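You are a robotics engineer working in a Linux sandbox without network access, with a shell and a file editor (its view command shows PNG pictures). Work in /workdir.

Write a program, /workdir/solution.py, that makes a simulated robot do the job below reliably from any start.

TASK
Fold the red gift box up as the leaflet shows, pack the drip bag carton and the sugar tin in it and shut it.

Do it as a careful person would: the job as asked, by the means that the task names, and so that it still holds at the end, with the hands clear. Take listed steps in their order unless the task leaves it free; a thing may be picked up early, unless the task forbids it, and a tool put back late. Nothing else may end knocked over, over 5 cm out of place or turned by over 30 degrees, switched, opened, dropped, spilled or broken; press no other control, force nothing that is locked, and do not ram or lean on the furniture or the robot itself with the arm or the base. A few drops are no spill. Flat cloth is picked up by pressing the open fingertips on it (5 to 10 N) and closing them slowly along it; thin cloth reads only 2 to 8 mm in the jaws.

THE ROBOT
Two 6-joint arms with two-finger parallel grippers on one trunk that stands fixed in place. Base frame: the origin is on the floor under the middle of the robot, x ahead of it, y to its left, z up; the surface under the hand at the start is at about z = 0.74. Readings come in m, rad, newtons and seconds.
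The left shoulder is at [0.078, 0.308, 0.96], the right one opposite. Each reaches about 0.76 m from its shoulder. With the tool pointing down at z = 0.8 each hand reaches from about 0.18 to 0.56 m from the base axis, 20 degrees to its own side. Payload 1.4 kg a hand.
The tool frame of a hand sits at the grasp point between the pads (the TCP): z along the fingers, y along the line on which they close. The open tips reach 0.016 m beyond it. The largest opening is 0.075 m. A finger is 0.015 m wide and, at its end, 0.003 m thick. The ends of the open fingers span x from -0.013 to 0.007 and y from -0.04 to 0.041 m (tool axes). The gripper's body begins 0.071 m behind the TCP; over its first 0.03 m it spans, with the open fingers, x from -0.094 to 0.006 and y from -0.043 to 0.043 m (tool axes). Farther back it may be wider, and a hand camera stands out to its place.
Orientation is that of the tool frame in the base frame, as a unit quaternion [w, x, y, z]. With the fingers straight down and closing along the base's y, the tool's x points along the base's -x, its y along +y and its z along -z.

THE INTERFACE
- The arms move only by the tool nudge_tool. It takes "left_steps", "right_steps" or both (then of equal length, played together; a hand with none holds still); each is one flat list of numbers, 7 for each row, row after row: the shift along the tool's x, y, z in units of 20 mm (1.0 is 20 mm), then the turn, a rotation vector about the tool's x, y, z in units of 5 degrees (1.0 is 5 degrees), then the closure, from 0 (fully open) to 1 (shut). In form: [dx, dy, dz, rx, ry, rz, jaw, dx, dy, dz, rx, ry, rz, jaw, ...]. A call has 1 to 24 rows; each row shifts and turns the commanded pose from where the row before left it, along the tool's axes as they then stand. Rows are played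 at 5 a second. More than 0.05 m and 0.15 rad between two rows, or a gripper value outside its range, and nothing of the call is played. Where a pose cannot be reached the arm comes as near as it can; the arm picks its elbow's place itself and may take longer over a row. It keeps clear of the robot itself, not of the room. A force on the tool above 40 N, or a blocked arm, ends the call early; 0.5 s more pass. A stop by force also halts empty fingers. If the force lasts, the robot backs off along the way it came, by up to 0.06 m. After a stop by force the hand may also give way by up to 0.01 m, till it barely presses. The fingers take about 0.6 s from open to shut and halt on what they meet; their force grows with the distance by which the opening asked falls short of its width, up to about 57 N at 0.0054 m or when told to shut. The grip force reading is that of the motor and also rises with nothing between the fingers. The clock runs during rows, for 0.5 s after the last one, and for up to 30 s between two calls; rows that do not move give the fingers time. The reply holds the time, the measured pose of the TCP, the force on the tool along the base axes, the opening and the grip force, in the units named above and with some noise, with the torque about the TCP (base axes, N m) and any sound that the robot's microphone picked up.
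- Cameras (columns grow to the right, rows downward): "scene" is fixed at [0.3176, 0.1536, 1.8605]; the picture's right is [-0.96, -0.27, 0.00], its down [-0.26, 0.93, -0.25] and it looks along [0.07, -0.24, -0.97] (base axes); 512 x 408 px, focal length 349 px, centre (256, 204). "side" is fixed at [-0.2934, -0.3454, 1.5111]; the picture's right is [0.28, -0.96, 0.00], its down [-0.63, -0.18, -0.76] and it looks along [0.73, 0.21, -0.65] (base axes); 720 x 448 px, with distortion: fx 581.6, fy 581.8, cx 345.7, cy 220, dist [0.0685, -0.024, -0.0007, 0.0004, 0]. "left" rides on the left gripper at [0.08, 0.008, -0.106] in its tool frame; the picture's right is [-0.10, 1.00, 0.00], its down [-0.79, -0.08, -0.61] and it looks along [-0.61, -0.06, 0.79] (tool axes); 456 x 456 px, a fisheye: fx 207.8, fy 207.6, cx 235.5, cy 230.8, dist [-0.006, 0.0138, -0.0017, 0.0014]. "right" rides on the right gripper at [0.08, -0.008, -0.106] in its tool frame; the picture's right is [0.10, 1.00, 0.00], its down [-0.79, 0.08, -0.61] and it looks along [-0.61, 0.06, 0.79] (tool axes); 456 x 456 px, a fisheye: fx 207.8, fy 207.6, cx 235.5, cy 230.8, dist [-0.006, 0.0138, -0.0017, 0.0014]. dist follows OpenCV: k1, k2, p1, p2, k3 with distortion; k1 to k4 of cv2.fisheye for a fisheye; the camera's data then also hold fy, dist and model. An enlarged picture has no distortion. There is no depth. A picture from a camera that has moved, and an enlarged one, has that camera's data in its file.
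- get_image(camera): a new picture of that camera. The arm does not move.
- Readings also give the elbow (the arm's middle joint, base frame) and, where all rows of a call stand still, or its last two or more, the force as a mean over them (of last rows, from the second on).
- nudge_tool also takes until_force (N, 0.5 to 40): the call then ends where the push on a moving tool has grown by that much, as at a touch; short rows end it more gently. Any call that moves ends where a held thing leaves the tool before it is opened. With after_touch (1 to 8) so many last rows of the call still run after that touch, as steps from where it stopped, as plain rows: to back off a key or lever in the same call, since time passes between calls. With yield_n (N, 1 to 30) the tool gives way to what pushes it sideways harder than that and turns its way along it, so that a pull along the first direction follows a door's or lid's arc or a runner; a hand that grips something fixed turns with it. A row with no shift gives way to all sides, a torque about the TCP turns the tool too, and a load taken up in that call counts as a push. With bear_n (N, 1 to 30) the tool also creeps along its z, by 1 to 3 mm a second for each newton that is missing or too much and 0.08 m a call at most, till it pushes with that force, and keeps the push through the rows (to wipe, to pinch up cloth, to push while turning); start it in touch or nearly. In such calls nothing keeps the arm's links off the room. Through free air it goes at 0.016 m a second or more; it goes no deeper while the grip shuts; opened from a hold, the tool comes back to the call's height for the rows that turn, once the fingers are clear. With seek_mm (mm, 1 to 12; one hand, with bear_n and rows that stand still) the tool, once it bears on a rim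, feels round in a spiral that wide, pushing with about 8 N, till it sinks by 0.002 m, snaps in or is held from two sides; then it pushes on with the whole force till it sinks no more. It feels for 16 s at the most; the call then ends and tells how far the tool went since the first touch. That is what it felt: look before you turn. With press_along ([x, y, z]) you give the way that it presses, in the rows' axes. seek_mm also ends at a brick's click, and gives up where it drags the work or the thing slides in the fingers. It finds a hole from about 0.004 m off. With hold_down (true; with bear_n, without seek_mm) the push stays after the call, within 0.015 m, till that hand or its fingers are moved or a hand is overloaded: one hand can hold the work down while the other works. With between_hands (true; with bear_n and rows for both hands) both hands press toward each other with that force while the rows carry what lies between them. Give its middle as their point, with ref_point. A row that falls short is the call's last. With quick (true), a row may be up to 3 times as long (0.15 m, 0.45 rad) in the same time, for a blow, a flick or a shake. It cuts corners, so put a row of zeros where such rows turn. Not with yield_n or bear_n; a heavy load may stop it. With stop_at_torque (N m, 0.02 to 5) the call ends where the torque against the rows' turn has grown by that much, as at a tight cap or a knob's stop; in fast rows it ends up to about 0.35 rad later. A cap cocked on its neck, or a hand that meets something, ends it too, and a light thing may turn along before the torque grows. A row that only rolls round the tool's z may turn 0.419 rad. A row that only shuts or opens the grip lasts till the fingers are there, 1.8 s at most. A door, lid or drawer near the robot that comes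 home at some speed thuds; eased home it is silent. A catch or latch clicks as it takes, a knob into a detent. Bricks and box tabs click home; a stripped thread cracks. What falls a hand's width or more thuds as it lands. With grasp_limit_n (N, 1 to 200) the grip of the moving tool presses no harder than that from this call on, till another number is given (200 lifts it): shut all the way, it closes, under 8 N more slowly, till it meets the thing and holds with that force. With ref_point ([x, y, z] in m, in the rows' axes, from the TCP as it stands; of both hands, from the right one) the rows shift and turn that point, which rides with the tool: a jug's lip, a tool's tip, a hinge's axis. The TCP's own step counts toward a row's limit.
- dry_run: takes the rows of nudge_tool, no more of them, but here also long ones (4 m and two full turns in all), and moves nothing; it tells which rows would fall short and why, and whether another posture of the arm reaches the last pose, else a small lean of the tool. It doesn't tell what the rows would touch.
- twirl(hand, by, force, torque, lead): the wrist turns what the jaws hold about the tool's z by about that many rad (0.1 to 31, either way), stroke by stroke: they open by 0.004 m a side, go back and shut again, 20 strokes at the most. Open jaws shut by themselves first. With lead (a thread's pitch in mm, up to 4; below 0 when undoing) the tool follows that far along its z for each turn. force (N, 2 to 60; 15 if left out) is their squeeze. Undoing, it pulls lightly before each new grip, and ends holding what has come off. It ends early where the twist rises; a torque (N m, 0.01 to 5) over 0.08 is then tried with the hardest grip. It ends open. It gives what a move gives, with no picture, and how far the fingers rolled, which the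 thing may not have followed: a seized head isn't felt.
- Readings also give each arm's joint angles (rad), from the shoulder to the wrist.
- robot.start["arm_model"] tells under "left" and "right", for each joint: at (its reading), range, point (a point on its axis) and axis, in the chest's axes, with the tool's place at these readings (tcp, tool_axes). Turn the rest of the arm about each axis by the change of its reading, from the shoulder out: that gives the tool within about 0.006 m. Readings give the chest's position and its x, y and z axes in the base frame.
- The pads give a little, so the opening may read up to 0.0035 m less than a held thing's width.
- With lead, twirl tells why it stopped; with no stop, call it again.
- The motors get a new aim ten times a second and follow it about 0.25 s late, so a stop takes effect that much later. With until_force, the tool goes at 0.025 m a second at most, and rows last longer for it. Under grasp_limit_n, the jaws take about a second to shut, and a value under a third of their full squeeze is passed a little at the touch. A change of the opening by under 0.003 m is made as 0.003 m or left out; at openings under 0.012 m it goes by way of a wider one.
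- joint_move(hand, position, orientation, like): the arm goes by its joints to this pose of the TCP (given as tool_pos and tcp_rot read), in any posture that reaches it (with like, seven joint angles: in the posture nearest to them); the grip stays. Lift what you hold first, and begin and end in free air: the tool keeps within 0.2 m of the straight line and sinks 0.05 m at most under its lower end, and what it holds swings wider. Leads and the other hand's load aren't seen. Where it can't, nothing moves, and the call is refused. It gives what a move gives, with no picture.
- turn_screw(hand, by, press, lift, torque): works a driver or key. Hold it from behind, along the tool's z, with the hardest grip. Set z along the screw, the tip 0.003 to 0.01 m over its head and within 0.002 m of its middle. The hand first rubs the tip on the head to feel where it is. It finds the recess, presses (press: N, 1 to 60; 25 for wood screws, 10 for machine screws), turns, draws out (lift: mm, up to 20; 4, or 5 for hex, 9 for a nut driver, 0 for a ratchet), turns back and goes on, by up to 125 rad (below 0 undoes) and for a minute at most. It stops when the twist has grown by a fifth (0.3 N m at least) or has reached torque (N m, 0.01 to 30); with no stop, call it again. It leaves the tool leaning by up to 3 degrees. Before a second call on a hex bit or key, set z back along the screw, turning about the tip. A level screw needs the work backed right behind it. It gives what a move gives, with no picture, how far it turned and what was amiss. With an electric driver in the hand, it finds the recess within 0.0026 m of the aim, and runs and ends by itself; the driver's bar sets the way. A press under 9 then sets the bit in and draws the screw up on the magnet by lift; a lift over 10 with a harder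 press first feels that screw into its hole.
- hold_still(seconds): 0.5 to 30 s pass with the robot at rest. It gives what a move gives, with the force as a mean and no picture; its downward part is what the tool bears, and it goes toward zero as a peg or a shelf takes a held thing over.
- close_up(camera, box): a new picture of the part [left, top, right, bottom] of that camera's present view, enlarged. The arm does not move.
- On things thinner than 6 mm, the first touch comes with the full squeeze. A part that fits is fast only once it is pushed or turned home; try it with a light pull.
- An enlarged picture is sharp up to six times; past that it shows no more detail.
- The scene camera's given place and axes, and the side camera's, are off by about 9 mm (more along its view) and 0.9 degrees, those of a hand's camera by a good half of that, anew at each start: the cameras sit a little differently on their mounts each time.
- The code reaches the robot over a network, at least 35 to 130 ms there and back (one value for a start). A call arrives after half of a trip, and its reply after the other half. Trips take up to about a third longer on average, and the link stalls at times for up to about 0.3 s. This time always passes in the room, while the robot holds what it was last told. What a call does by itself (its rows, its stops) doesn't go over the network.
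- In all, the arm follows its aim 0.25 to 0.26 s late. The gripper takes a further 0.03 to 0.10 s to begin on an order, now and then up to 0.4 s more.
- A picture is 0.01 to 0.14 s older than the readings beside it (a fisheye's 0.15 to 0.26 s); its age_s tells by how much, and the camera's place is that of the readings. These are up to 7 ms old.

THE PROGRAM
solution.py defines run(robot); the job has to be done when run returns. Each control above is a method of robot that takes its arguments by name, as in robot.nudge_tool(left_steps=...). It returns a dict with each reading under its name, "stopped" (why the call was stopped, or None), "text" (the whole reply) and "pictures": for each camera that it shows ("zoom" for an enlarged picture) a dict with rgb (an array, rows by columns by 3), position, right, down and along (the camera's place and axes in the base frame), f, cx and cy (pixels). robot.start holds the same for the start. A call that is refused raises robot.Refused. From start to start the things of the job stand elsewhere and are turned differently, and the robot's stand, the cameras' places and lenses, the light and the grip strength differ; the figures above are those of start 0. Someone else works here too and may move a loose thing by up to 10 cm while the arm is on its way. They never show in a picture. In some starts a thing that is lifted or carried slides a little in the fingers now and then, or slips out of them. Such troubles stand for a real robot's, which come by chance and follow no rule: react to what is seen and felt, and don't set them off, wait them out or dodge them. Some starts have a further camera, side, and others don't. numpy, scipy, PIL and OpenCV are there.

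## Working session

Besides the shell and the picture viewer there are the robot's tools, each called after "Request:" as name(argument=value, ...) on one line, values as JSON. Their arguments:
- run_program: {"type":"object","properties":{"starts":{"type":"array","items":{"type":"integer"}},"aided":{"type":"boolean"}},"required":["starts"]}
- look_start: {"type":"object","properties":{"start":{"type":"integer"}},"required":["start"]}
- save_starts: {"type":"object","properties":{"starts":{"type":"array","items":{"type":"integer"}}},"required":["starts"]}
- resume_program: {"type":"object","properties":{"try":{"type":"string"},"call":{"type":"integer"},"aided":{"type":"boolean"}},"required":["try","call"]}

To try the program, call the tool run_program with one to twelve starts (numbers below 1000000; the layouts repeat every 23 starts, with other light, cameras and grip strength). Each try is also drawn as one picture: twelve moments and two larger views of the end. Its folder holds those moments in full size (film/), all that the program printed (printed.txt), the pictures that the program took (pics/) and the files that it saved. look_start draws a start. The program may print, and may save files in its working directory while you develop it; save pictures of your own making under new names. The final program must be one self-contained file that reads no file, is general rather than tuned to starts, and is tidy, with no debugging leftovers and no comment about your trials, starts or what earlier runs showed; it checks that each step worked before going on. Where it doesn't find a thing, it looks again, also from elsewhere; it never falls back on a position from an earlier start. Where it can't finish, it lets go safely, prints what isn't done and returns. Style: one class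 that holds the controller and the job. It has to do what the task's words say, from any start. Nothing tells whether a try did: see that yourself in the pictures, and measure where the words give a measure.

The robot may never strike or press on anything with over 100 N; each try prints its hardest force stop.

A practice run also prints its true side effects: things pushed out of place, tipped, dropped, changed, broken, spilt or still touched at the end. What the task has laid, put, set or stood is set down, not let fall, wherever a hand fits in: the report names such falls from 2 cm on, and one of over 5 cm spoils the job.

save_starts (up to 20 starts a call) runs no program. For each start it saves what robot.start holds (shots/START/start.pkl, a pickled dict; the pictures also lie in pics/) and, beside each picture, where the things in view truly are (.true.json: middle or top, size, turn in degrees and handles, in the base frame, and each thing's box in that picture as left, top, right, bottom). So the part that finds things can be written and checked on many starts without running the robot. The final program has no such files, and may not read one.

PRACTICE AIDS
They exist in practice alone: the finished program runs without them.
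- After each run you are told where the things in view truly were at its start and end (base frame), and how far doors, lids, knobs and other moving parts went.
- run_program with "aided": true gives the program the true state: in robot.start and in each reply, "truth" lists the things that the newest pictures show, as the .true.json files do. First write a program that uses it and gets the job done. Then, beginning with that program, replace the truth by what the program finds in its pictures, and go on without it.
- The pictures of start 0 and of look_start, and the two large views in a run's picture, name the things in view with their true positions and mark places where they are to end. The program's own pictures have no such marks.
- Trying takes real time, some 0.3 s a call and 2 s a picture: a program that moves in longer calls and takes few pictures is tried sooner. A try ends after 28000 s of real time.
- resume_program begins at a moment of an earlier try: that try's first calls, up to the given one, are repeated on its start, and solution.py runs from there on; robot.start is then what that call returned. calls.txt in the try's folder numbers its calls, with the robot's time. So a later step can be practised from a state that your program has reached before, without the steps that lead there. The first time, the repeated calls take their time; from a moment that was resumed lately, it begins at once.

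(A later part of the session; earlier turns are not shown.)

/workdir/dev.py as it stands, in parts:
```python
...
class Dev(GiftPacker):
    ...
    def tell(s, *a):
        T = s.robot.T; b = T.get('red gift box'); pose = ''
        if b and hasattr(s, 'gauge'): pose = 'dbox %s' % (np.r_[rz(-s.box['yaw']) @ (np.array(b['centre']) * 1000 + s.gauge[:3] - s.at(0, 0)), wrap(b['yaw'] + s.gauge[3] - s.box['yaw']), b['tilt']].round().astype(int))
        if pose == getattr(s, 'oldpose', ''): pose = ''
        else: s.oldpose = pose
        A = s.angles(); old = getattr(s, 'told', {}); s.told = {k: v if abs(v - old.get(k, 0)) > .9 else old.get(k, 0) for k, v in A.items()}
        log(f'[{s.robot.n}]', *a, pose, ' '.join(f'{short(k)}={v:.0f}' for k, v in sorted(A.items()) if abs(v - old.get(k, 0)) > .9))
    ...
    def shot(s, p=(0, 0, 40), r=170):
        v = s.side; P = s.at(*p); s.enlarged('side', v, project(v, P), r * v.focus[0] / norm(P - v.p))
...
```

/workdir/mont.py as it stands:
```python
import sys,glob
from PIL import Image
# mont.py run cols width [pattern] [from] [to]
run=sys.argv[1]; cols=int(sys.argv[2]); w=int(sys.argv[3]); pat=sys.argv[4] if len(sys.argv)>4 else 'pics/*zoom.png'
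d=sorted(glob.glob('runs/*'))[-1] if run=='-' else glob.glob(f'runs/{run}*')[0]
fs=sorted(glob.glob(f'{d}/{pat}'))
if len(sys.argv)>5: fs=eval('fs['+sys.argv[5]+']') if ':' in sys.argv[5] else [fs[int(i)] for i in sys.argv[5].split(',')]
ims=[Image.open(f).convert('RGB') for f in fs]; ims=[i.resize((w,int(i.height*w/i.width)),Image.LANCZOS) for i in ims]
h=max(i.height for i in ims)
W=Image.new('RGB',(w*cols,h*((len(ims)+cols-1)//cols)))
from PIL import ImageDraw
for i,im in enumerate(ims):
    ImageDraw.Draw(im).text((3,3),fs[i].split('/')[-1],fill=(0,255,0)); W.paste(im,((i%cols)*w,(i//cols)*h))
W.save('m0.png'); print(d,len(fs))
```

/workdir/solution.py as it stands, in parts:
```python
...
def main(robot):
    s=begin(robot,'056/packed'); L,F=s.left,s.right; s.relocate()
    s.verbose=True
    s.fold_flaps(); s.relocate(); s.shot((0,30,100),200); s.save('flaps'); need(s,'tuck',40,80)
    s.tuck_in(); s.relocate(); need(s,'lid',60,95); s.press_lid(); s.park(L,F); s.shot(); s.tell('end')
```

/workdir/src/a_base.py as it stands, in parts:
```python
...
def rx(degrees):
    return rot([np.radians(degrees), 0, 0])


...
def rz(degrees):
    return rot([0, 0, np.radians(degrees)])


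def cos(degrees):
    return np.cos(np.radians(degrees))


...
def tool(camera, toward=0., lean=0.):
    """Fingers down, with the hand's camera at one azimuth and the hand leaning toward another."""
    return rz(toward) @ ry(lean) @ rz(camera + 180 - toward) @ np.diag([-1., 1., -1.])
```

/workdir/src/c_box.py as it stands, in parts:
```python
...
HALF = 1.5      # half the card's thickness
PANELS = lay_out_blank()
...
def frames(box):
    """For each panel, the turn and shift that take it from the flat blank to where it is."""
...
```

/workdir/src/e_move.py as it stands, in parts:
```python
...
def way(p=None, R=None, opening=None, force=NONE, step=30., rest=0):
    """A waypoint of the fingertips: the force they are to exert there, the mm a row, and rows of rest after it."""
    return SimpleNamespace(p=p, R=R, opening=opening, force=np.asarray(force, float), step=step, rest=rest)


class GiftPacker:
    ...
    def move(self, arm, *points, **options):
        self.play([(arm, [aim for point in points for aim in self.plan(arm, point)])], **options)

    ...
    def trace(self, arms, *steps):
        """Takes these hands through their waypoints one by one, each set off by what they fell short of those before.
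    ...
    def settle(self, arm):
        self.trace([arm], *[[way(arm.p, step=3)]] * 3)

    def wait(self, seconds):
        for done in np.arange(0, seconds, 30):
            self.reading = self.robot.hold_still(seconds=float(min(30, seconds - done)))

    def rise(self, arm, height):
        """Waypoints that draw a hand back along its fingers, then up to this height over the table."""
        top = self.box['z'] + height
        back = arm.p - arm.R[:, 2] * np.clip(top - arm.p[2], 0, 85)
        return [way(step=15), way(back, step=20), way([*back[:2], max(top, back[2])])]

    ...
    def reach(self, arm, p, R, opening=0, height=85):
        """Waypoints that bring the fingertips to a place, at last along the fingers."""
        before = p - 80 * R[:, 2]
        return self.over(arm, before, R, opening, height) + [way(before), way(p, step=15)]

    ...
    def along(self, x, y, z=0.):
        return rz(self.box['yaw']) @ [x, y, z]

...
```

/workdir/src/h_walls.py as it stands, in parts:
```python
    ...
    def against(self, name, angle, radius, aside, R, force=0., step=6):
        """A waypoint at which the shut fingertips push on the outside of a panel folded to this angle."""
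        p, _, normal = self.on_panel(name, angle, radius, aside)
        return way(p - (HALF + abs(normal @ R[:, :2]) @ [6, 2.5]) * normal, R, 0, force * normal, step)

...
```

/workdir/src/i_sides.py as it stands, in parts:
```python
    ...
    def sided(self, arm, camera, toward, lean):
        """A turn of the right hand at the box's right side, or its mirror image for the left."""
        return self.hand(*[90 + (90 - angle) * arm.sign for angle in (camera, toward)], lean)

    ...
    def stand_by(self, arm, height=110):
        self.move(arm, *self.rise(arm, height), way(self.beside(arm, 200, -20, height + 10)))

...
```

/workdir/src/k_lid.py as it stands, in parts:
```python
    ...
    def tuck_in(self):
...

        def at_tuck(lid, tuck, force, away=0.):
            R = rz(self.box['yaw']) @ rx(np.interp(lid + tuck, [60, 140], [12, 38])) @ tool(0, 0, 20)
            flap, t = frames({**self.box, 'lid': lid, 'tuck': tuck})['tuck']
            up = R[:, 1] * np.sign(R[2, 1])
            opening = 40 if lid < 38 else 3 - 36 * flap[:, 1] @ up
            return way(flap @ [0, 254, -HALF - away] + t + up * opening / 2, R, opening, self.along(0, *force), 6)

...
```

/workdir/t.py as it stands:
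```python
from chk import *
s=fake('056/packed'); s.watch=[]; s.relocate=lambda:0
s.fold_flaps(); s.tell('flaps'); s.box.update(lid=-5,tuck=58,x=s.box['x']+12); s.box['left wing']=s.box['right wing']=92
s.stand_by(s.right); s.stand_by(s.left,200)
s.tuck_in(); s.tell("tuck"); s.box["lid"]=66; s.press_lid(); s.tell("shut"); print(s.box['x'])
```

View /workdir/m0.png

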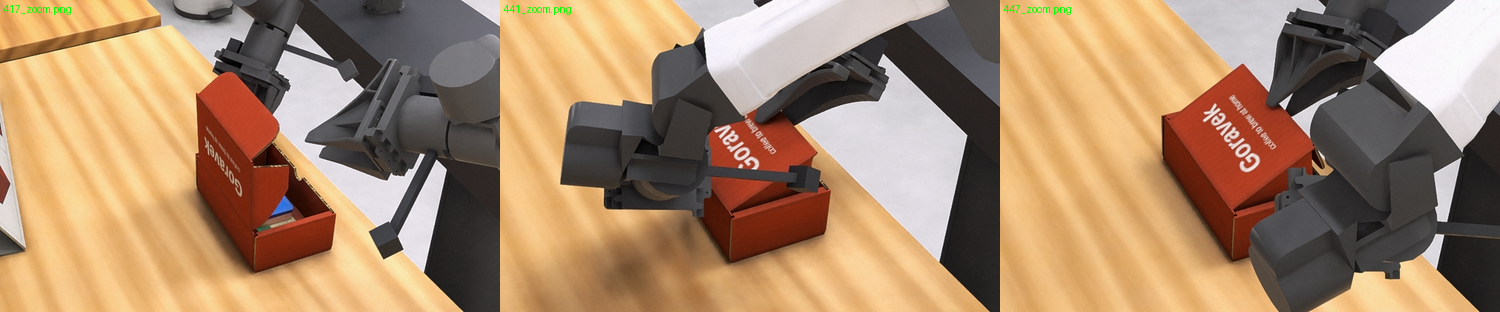

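```bash
cd /workdir
python - <<'E'
p='/workdir/src/k_lid.py'; t=open(p).read()
i=t.index("        def at_tuck(lid, tuck, force, away")
t=t[:i]+'''        def astride(name, radius, lid, tuck, tilt, opening, force=(0, 0), away=0.):
            R = rz(self.box['yaw']) @ rx(tilt) @ tool(0, 0, 20)
            panel, t = frames({**self.box, 'lid': lid, 'tuck': tuck})[name]
            across = R[:, 1] * np.sign(R[2, 1]) * (opening if name == 'tuck' else -opening) / 2
            return way(panel @ (PANELS[name].crease + [0, radius, -HALF - away]) + t + across, R, opening,
                       self.along(0, *force), 6)

        lid, tuck = self.box['lid'], self.box['tuck']
        above = astride('tuck', 36, lid, tuck, 12, 42, away=20)
        self.move(right, *self.reach(right, above.p, above.R, 42, 150), astride('tuck', 36, lid, tuck, 12, 42),
                  *[astride('tuck', 36, *angles, 42, (0, -1)) for angles in np.linspace((lid, tuck + 8, 12), (35, 72, 27), 6)[1:]])
        self.tell('lid held')
        behind = self.against('back', 90, 48, 0, self.sided(left, -70, 12, 48))
        self.move(left, *self.reach(left, behind.p + self.along(0, 12), behind.R, height=150), behind)
        self.settle(left)
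        self.move(left, way(force=self.along(0, -1)))
        self.trace([right], *[[astride('tuck', 36, *step)] for step in (
            (36, 84, 30, 42, (.3, -1)), (37, 96, 33, 42, (.7, -1)), (40, 105, 35, 39, (1, -1.5)), (44, 111, 37, 35, (1, -2)),
            (50, 113, 39, 35, (1, -3)), (56, 113, 41, 35, (1, -3)), (62, 112, 43, 35, (1, -3)), (68, 110, 45, 35, (1, -3)),
            (70, 109, 45, 35, (1, -3)))])
        self.shot()
        self.move(left, way(step=4), way(left.p + self.along(0, 15), step=6))
        for lid, tilt, force in ((70, 33, 3), (74, 20, 4), (80, 12, 4), (86, 8, 5), (90, 8, 6), (90, 8, 14)):
            self.move(right, astride('lid', 86, lid, 90, tilt, 42, (-force * cos(lid), -force)))
        self.wait(8)
        self.move(right, *self.rise(right, 140))
        self.stand_by(left)
'''
open(p,'w').write(t)
E
sed -i 's/s.press_lid(); //' t.py; python t.py
sed -i "s/s.relocate(); need(s,'lid',60,95); s.press_lid();//" main.tmp; ./mk - < main.tmp
```

```text
414.33424885715436
```

Request:
resume_program(try="056_start1", call=322, aided=true)

```text
start 1: the program ran to its end; ended at 1188 s after 72 calls; force stops 0; side effects: none; picture: runs/065_start1/film.png
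truly, at the start (base frame, m): red gift box middle [0.446, -0.007, 0.747], turned -59.0 degrees; drip bag carton middle [0.507, 0.315, 0.754], turned -146.0 degrees; red gift box inside top [0.45, -0.005, 0.748], turned -59.0 degrees; sugar tin middle [0.461, -0.354, 0.754], turned -160.0 degrees; red gift box left inner wall middle [0.348, 0.154, 0.747], turned to 0.0 degrees (shut 90.0, open 0.0); red gift box left wall top middle [0.365, 0.127, 0.747], turned to 0.0 degrees (shut 90.0, open 0.0)
truly, at the end (base frame, m): red gift box middle [0.422, 0.007, 0.747], turned -87.0 degrees; drip bag carton middle [0.42, 0.004, 0.757], turned 93.0 degrees; red gift box inside top [0.426, 0.007, 0.748], turned -87.0 degrees; sugar tin middle [0.421, 0.003, 0.775], turned -87.0 degrees; red gift box left wall top middle [0.417, 0.097, 0.805], turned to 92.9 degrees (shut 90.0, open 0.0); red gift box left lid wing middle [0.415, 0.086, 0.818], turned to 95.9 degrees (shut 90.0, open 0.0); red gift box right wall top middle [0.427, -0.083, 0.806], turned to 88.7 degrees (shut 90.0, open 0.0); red gift box right lid wing middle [0.423, -0.074, 0.818], turned to 94.5 degrees (shut 90.0, open 0.0)
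truly, parts that move: red gift box left inner wall turns from 90 (shut) to 0 (open) degrees: 0 at the start, 0 to 86.4 on the way, 86.4 at the end; red gift box left wall top turns from 90 (shut) to 0 (open) degrees: 0 at the start, 0 to 92.9 on the way, 92.9 at the end; red gift box left lid wing turns from 90 (shut) to 0 (open) degrees: 1.2 at the start, 1.1 to 163.8 on the way, 95.9 at the end; red gift box right wall top turns from 90 (shut) to 0 (open) degrees: 88.6 at the start, 88.6 to 88.7 on the way, 88.7 at the end; red gift box left outer wall turns from 90 (shut) to 0 (open) degrees: 89.5 at the start, 89.5 to 90.4 on the way, 89.6 at the end; red gift box front wall turns from 90 (shut) to 0 (open) degrees: 89.4 at the start, 89.4 to 91.3 on the way, 90.9 at the end; red gift box lid turns from 90 (shut) to 0 (open) degrees: -36.9 at the start, -36.9 to 87.1 on the way, 53.8 at the end; red gift box tuck flap turns from 90 (shut) to 0 (open) degrees: -1.2 at the start, -1.2 to 102.8 on the way, 46.1 at the end
```

```bash
cd /workdir && ./L | sed -n '/SAVED flaps/,$p'; python mont.py - 3 500 'pics/*zoom.png' 1:
```

```text
[359] SAVED flaps t=1101 real 245 dbox [0 0 0 0 0] 
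[363] r [0 -21 146] e[-1 1 2] F[-1 1 -2] o41 back=91 lid=36 tuck=66
[363] lid held 
[366] l [0 62 48] e[0 0 -1] F[0 0 0] o0 
[367] l [0 62 48] e[0 0 -1] F[0 0 0] o0 
[368] l [0 62 49] e[-1 0 -1] F[0 0 0] o0 
[369] l [1 62 49] e[0 0 1] F[0 0 0] o0 
[370] l [1 62 49] e[2 -1 2] F[0 -1 0] o0 tuck=67
[371] r [0 -20 138] e[-1 -1 2] F[-1 1 -2] o41 tuck=79
[372] r [0 -17 130] e[-1 -1 5] F[-1 3 -4] o41 lid=38 tuck=92
[373] r [0 -16 119] e[-2 -6 0] F[-1 4 -4] o38 dbox [0 2 0 0 0] lid=45 tuck=102
[374] r [0 -19 111] e[-2 -10 -6] F[0 3 -3] o35 dbox [0 3 0 0 0] lid=52 tuck=103
[375] r [0 -24 104] e[-1 -10 -8] F[0 3 -4] o35 lid=57 tuck=99
[376] r [0 -28 98] e[0 -9 -10] F[1 2 -2] o35 lid=63 tuck=96
[377] r [0 -32 91] e[0 -9 -11] F[1 1 -2] o35 lid=68 tuck=92
[378] r [0 -35 82] e[1 -8 -11] F[1 2 -2] o35 lid=74 tuck=86
[379] r [0 -36 79] e[2 -8 -11] F[1 1 -2] o35 lid=76 tuck=84
[381] l [1 77 49] e[0 2 0] F[0 0 0] o0 dbox [0 7 0 1 0] lid=77 tuck=75
[382] r [0 -43 79] e[2 -10 -8] F[0 0 -2] o43 dbox [0 8 0 1 0] tuck=58
[383] r [0 -47 78] e[5 -11 -11] F[0 -1 -1] o43 lid=82
[384] r [0 -50 72] e[5 -9 -8] F[0 0 -2] o43 lid=85 tuck=54
[385] r [0 -52 64] e[5 -8 -2] F[-1 1 -6] o43 tuck=47
[386] r [0 -52 58] e[5 -7 3] F[-2 2 -9] o43 front=91 lid=87 tuck=39
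[387] r [0 -52 58] e[4 -8 2] F[-1 1 -17] o43 tuck=36
[389] r [28 -63 140] e[0 0 1] F[0 0 0] o43 lid=54 tuck=46
[390] l [-200 -20 120] e[-2 -1 0] F[0 0 0] o0 
[391] l [-450 -123 252] e[0 0 2] F[0 0 -2] o75 
[393] r [450 -156 252] e[1 0 1] F[0 0 0] o74 
[394] end 
runs/065_start1 3
```

View /workdir/m0.png

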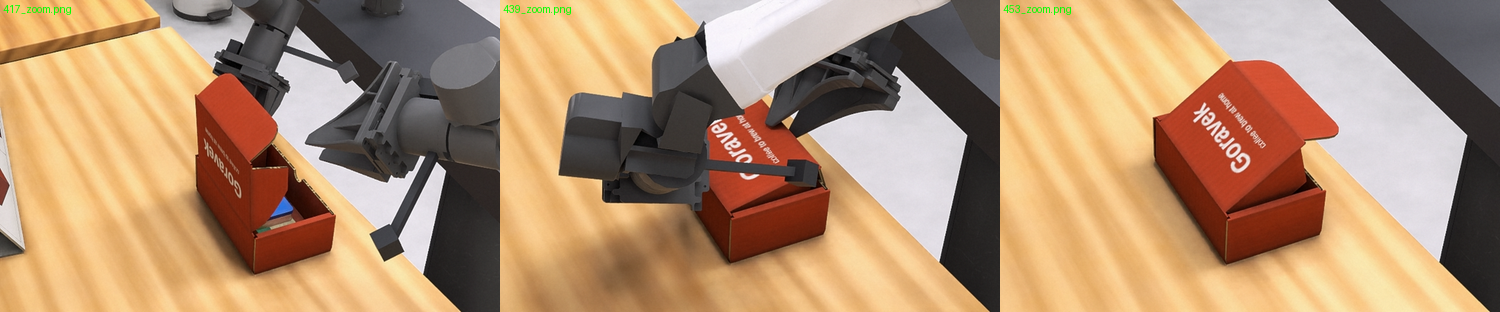

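```bash
cd /workdir && ls && wc -l src/*.py dev.py && cat main.tmp
```

```text
L
__pycache__
body.py
calfit.pkl
chk.py
dev.py
geo.py
kin.py
m0.png
m1.png
m2.png
main.tmp
mk
mont.py
off.py
old
pics
rect.png
runs
shots
solution.py
src
start0
state.pkl
t.py
   78 src/a_base.py
   86 src/b_arm.py
   85 src/c_box.py
  169 src/d_see.py
  228 src/e_move.py
  112 src/f_look.py
   48 src/g_drag.py
  149 src/h_walls.py
   86 src/i_sides.py
   40 src/j_pack.py
   88 src/k_lid.py
   82 dev.py
 1251 total
def main(robot):
    s=begin(robot,'056/packed'); L,F=s.left,s.right; s.relocate()
    s.verbose=True
    s.fold_flaps(); s.relocate(); s.shot((0,30,100),200); s.save('flaps'); need(s,'tuck',40,80)
    s.tuck_in();  s.park(L,F); s.shot(); s.tell('end')
```

```bash
cd /workdir && cat src/a_base.py src/b_arm.py src/c_box.py
```

```text
"""Folds a roll-end gift box from its flat blank, packs two things in it and shuts it.

Lengths are in mm, forces in N and angles in degrees; only joint angles are in rad.
The box frame lies in the middle of the box's floor: X to its right, Y toward the lid, Z up.
"""
import re
from types import SimpleNamespace

import cv2
import numpy as np
from scipy.optimize import least_squares
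from scipy.spatial.transform import Rotation

UP = np.array([0., 0., 1.])
NONE = np.zeros(3)


# ---------------------------------------------------------------- geometry

def rot(vector):
    return cv2.Rodrigues(np.asarray(vector, float))[0]


def rotvec(matrix):
    return cv2.Rodrigues(matrix)[0].ravel()


def rx(degrees):
    return rot([np.radians(degrees), 0, 0])


def ry(degrees):
    return rot([0, np.radians(degrees), 0])


def rz(degrees):
    return rot([0, 0, np.radians(degrees)])


def cos(degrees):
    return np.cos(np.radians(degrees))


def sin(degrees):
    return np.sin(np.radians(degrees))


def wrap(degrees, period=360):
    return (degrees + period / 2) % period - period / 2


def azimuth(vector):
    return np.degrees(np.arctan2(vector[1], vector[0]))


def norm(vector):
    return np.linalg.norm(vector, axis=-1)


def unit(vector):
    return vector / (norm(vector)[..., None] + 1e-12)


def dot(a, b):
    return (a * b).sum(-1)


def cross(a, b):
    return a[..., [1, 2, 0]] * b[..., [2, 0, 1]] - a[..., [2, 0, 1]] * b[..., [1, 2, 0]]


def from_axes(*axes):
    return Rotation.from_matrix(np.array(axes).T).as_matrix()


def tool(camera, toward=0., lean=0.):
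    """Fingers down, with the hand's camera at one azimuth and the hand leaning toward another."""
    return rz(toward) @ ry(lean) @ rz(camera + 180 - toward) @ np.diag([-1., 1., -1.])


# ---------------------------------------------------------------- arms

TIP = np.array([0., 0., 16.])
WIDE = 75.
JOINTS = [0, 1, 3, 4, 5, 6]
STIFFNESS = np.array([80e3, 80e3, 80e3, 10e3, 10e3, 10e3])      # N mm per rad
FRICTION = np.array([.004, .007, .007, .006, .005, .005])        # rad by which a joint trails
FLEX = np.radians([.04, .04, .04, .2, .2, .2]) / 1000            # rad per N mm, past the motor
PLAY = np.radians(.12)
LINK_WEIGHTS = np.array([14.7, 9.8, 4.4, 3.9, 7.4])
# Spread of what is calibrated: joint zeros, tilt and shift of the stand, turn and shift of the camera.
ERROR_SPREAD = np.r_[np.radians([.7, 1, 1, 2, 2, 2, .5, 1.5]), 5, 4, 3, np.radians([.5, .5, .5]), 6, 6, 6]


def chain(arm, q):
    """The fingertips' pose and the joints' places and axes, by the maker's model."""
    R, t = np.eye(3), NONE
    points, axes = np.zeros((6, 3)), np.zeros((6, 3))
    for i in range(6):
        points[i], axes[i] = R @ arm.points[i] + t, R @ arm.axes[i]
        R = R @ rot(arm.axes[i] * (q[i] - arm.zero[i]))
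        t = points[i] - R @ arm.points[i]
    return R @ arm.tip + t, R @ arm.turn, points, axes


def solve(arm, p, R, q=None):
    """Link angles that bring the fingertips to a pose, and by how much they miss it.

    At a joint's limit the hand gives up its lean rather than its place.
    """
    tilt = rot([*arm.errors[6:8], 0])
    p, R = arm.points[0] + tilt.T @ (p - arm.points[0] - arm.errors[8:11]), tilt.T @ R
    low, high = arm.low + arm.errors[:6] + .03, arm.high + arm.errors[:6] - .03
    if q is None:
        q = np.array([np.radians(azimuth(p - arm.points[0])) * arm.axes[0, 2], .7, 1.3, 1.1, 1.57, 0.])
        _, now, _, axes = chain(arm, q)
        q[5] = np.clip(rotvec(R @ now.T) @ axes[5], low[5], high[5])
    for _ in range(30):
        at, now, points, axes = chain(arm, q)
        miss = np.r_[p - at, 200 * rotvec(R @ now.T)]
        J = np.r_[cross(axes, at - points).T, 200 * axes.T]
        step = np.linalg.solve(J.T @ J + 10 * np.eye(6), J.T @ miss)
        free = np.where(step > 0, q < high, q > low)
        if not free.all():
            J, weights = J * free, np.repeat([1, .03], 3)
            step = np.linalg.solve((J.T * weights) @ J + 10 * np.eye(6), J.T @ (weights * miss))
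        q = np.clip(q + step * min(1, .4 / (abs(step).max() + 1e-9)), low, high)
        if norm(step) < 2e-4:
            break
    return q, norm(miss)


def levers(arm, q):
    p, _, points, axes = chain(arm, q)
    return cross(axes, p - points)


def slack(arm, q, lag, force=NONE):
    """How far the links stand off their motors, by weight, play and the fingertips' push."""
    p, R, points, axes = chain(arm, q)
    centres = np.array([points[1:3].mean(0), points[2:4].mean(0), points[4], points[5], p + R @ [-30, 0, -116]])
    torque = np.triu(cross(centres[None] - points[:, None], axes[:, None])[..., 2], -1) @ LINK_WEIGHTS
    torque -= cross(axes, p - points) @ force
    return FLEX * torque + PLAY * np.tanh(torque / 100 - 1.5 * lag / FRICTION * (np.arange(6) == 0))


def true_pose(arm, q, errors):
    p, R = chain(arm, q + errors[:6])[:2]
    tilt = rot([*errors[6:8], 0])
    return arm.points[0] + errors[8:11] + tilt @ (p - arm.points[0]), tilt @ R


def camera_pose(arm, q, errors):
    p, R = true_pose(arm, q, errors)
    return p + R @ (arm.camera[0] + errors[14:17]), R @ rot(errors[11:14]) @ arm.camera[1]


def finger_points(opening, sides):
    """Points on the edges of the fingers, from between their tips, in the tool's axes."""
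    z = -np.arange(0., 75, 2)
    heel = np.interp(-z, [0, 61, 74], [-6, -56, -90])
    thickness = np.interp(-z, [0, 28, 74], [2.5, 7, 23])
    return np.concatenate([np.c_[x + 0 * z, side * (opening / 2 + y + 0 * z), z]
                           for side in sides for x in (6, heel) for y in (0, thickness)])


# ---------------------------------------------------------------- the box

def lay_out_blank():
    """For each panel: its parent, the point of its crease nearest the middle, and its outline."""
    def mirrored(half):
        return half + [(-x, y) for x, y in half[::-1]]

    ear = [(90, 57.2), (136, 57.2), (140, 61.2), (140, 95), (115, 109), (90, 111)]
    wing = [(82.3, 116), (90, 117), (99, 121), (107, 127), (115, 135), (124, 147), (131.8, 160), (131.8, 193.5),
            (82.3, 211)]
    panels = {
        'floor': (None, (0, 0), mirrored([(93.2, -54), (93.2, 54)])),
        'front': ('floor', (0, -54), mirrored([(90.4, -54), (90.4, -112.6), (11, -112.6), (9, -106), (3.5, -102)])),
        'back': ('floor', (0, 54), mirrored([(90.4, 54), (90.4, 113)])),
        'lid': ('back', (0, 113), mirrored([(82.4, 113), (82.4, 217.7)])),
        'tuck': ('lid', (0, 217.7), mirrored([(77.3, 217.7), (77.3, 248), (75.7, 256.3), (71, 263.3), (64, 268),
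                                              (56, 269.6)]))}
    for sign, side in ((-1, 'left'), (1, 'right')):
        for name, parent, crease, outline in (
                ('front ear', 'front', 90, [(x, -y) for x, y in ear]),
                ('back ear', 'back', 90, ear),
                ('wing', 'lid', 82.3, wing),
                ('outer', 'floor', 93.2, [(93.2, -55), (152.6, -55.2), (152.6, 55.2), (93.2, 55)]),
                ('top', f'{side} outer', 152.3, [(152.3, -51.2), (159, -51), (159, 51), (152.3, 51.2)]),
                ('inner', f'{side} top', 159, [(159, -51), (216.2, -48.2), (216.2, 48.2), (159, 51)])):
            panels[f'{side} {name}'] = (parent, (sign * crease, 0), [(sign * x, y) for x, y in outline])
    return {name: make_panel(*panel) for name, panel in panels.items()}


def make_panel(parent, crease, outline):
    crease, outline = np.array([*crease, 0.]), np.array(outline, np.float32)
    return SimpleNamespace(parent=parent, crease=crease, out=unit(crease), outline=outline,
                           length=(outline @ unit(crease)[:2]).max() - norm(crease))


def sample_outline(outline, spacing=4):
    """Points along a polygon and the outward normal at each."""
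    points, normals = [], []
    sense = np.sign(cv2.contourArea(outline, True))
    for a, b in zip(outline, np.roll(outline, -1, 0)):
        count = max(1, int(norm(b - a) / spacing))
        for i in range(count):
            points.append([*(a + (b - a) * (i + .5) / count), 0])
            normals.append(sense * unit(np.array([b[1] - a[1], a[0] - b[0], 0.])))
    return np.array(points), np.array(normals)


def carries(upper, name):
    return name is not None and (name == upper or carries(upper, PANELS[name].parent))


HALF = 1.5      # half the card's thickness
PANELS = lay_out_blank()
RIMS = {name: sample_outline(panel.outline) for name, panel in PANELS.items()}
OWNER = np.concatenate([[i] * len(RIMS[name][0]) for i, name in enumerate(PANELS)])
CARRIED = {upper: np.array([carries(upper, name) for name in PANELS])[OWNER] for upper in PANELS}


def frames(box):
    """For each panel, the turn and shift that take it from the flat blank to where it is."""
    placed = {'floor': (rz(box['yaw']), np.array([box['x'], box['y'], box['z']]))}
    for name, panel in list(PANELS.items())[1:]:
        R, t = placed[panel.parent]
        folded = R @ rot(cross(panel.out, UP) * np.radians(box[name]))
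        placed[name] = folded, t + (R - folded) @ panel.crease
    return placed


def rims(placed):
    """Points along the edges of all panels, with the outward and the face normal at each."""
    parts = [(RIMS[name][0] @ R.T + t, RIMS[name][1] @ R.T, np.tile(R[:, 2], (len(RIMS[name][0]), 1)))
             for name, (R, t) in placed.items()]
    return [np.concatenate(part) for part in zip(*parts)]


def motion(placed, key, points, index):
    """How these rim points move for a unit change in one figure of the box."""
    if key in ('x', 'y', 'z'):
        return np.tile(np.eye(3)['xyz'.index(key)], (len(points), 1))
    if key == 'yaw':
        return np.radians(cross(UP, points - placed['floor'][1]))
    (R, t), panel = placed[key], PANELS[key]
    return np.radians(cross(R @ cross(panel.out, UP), points - R @ panel.crease - t)) * CARRIED[key][index, None]
```

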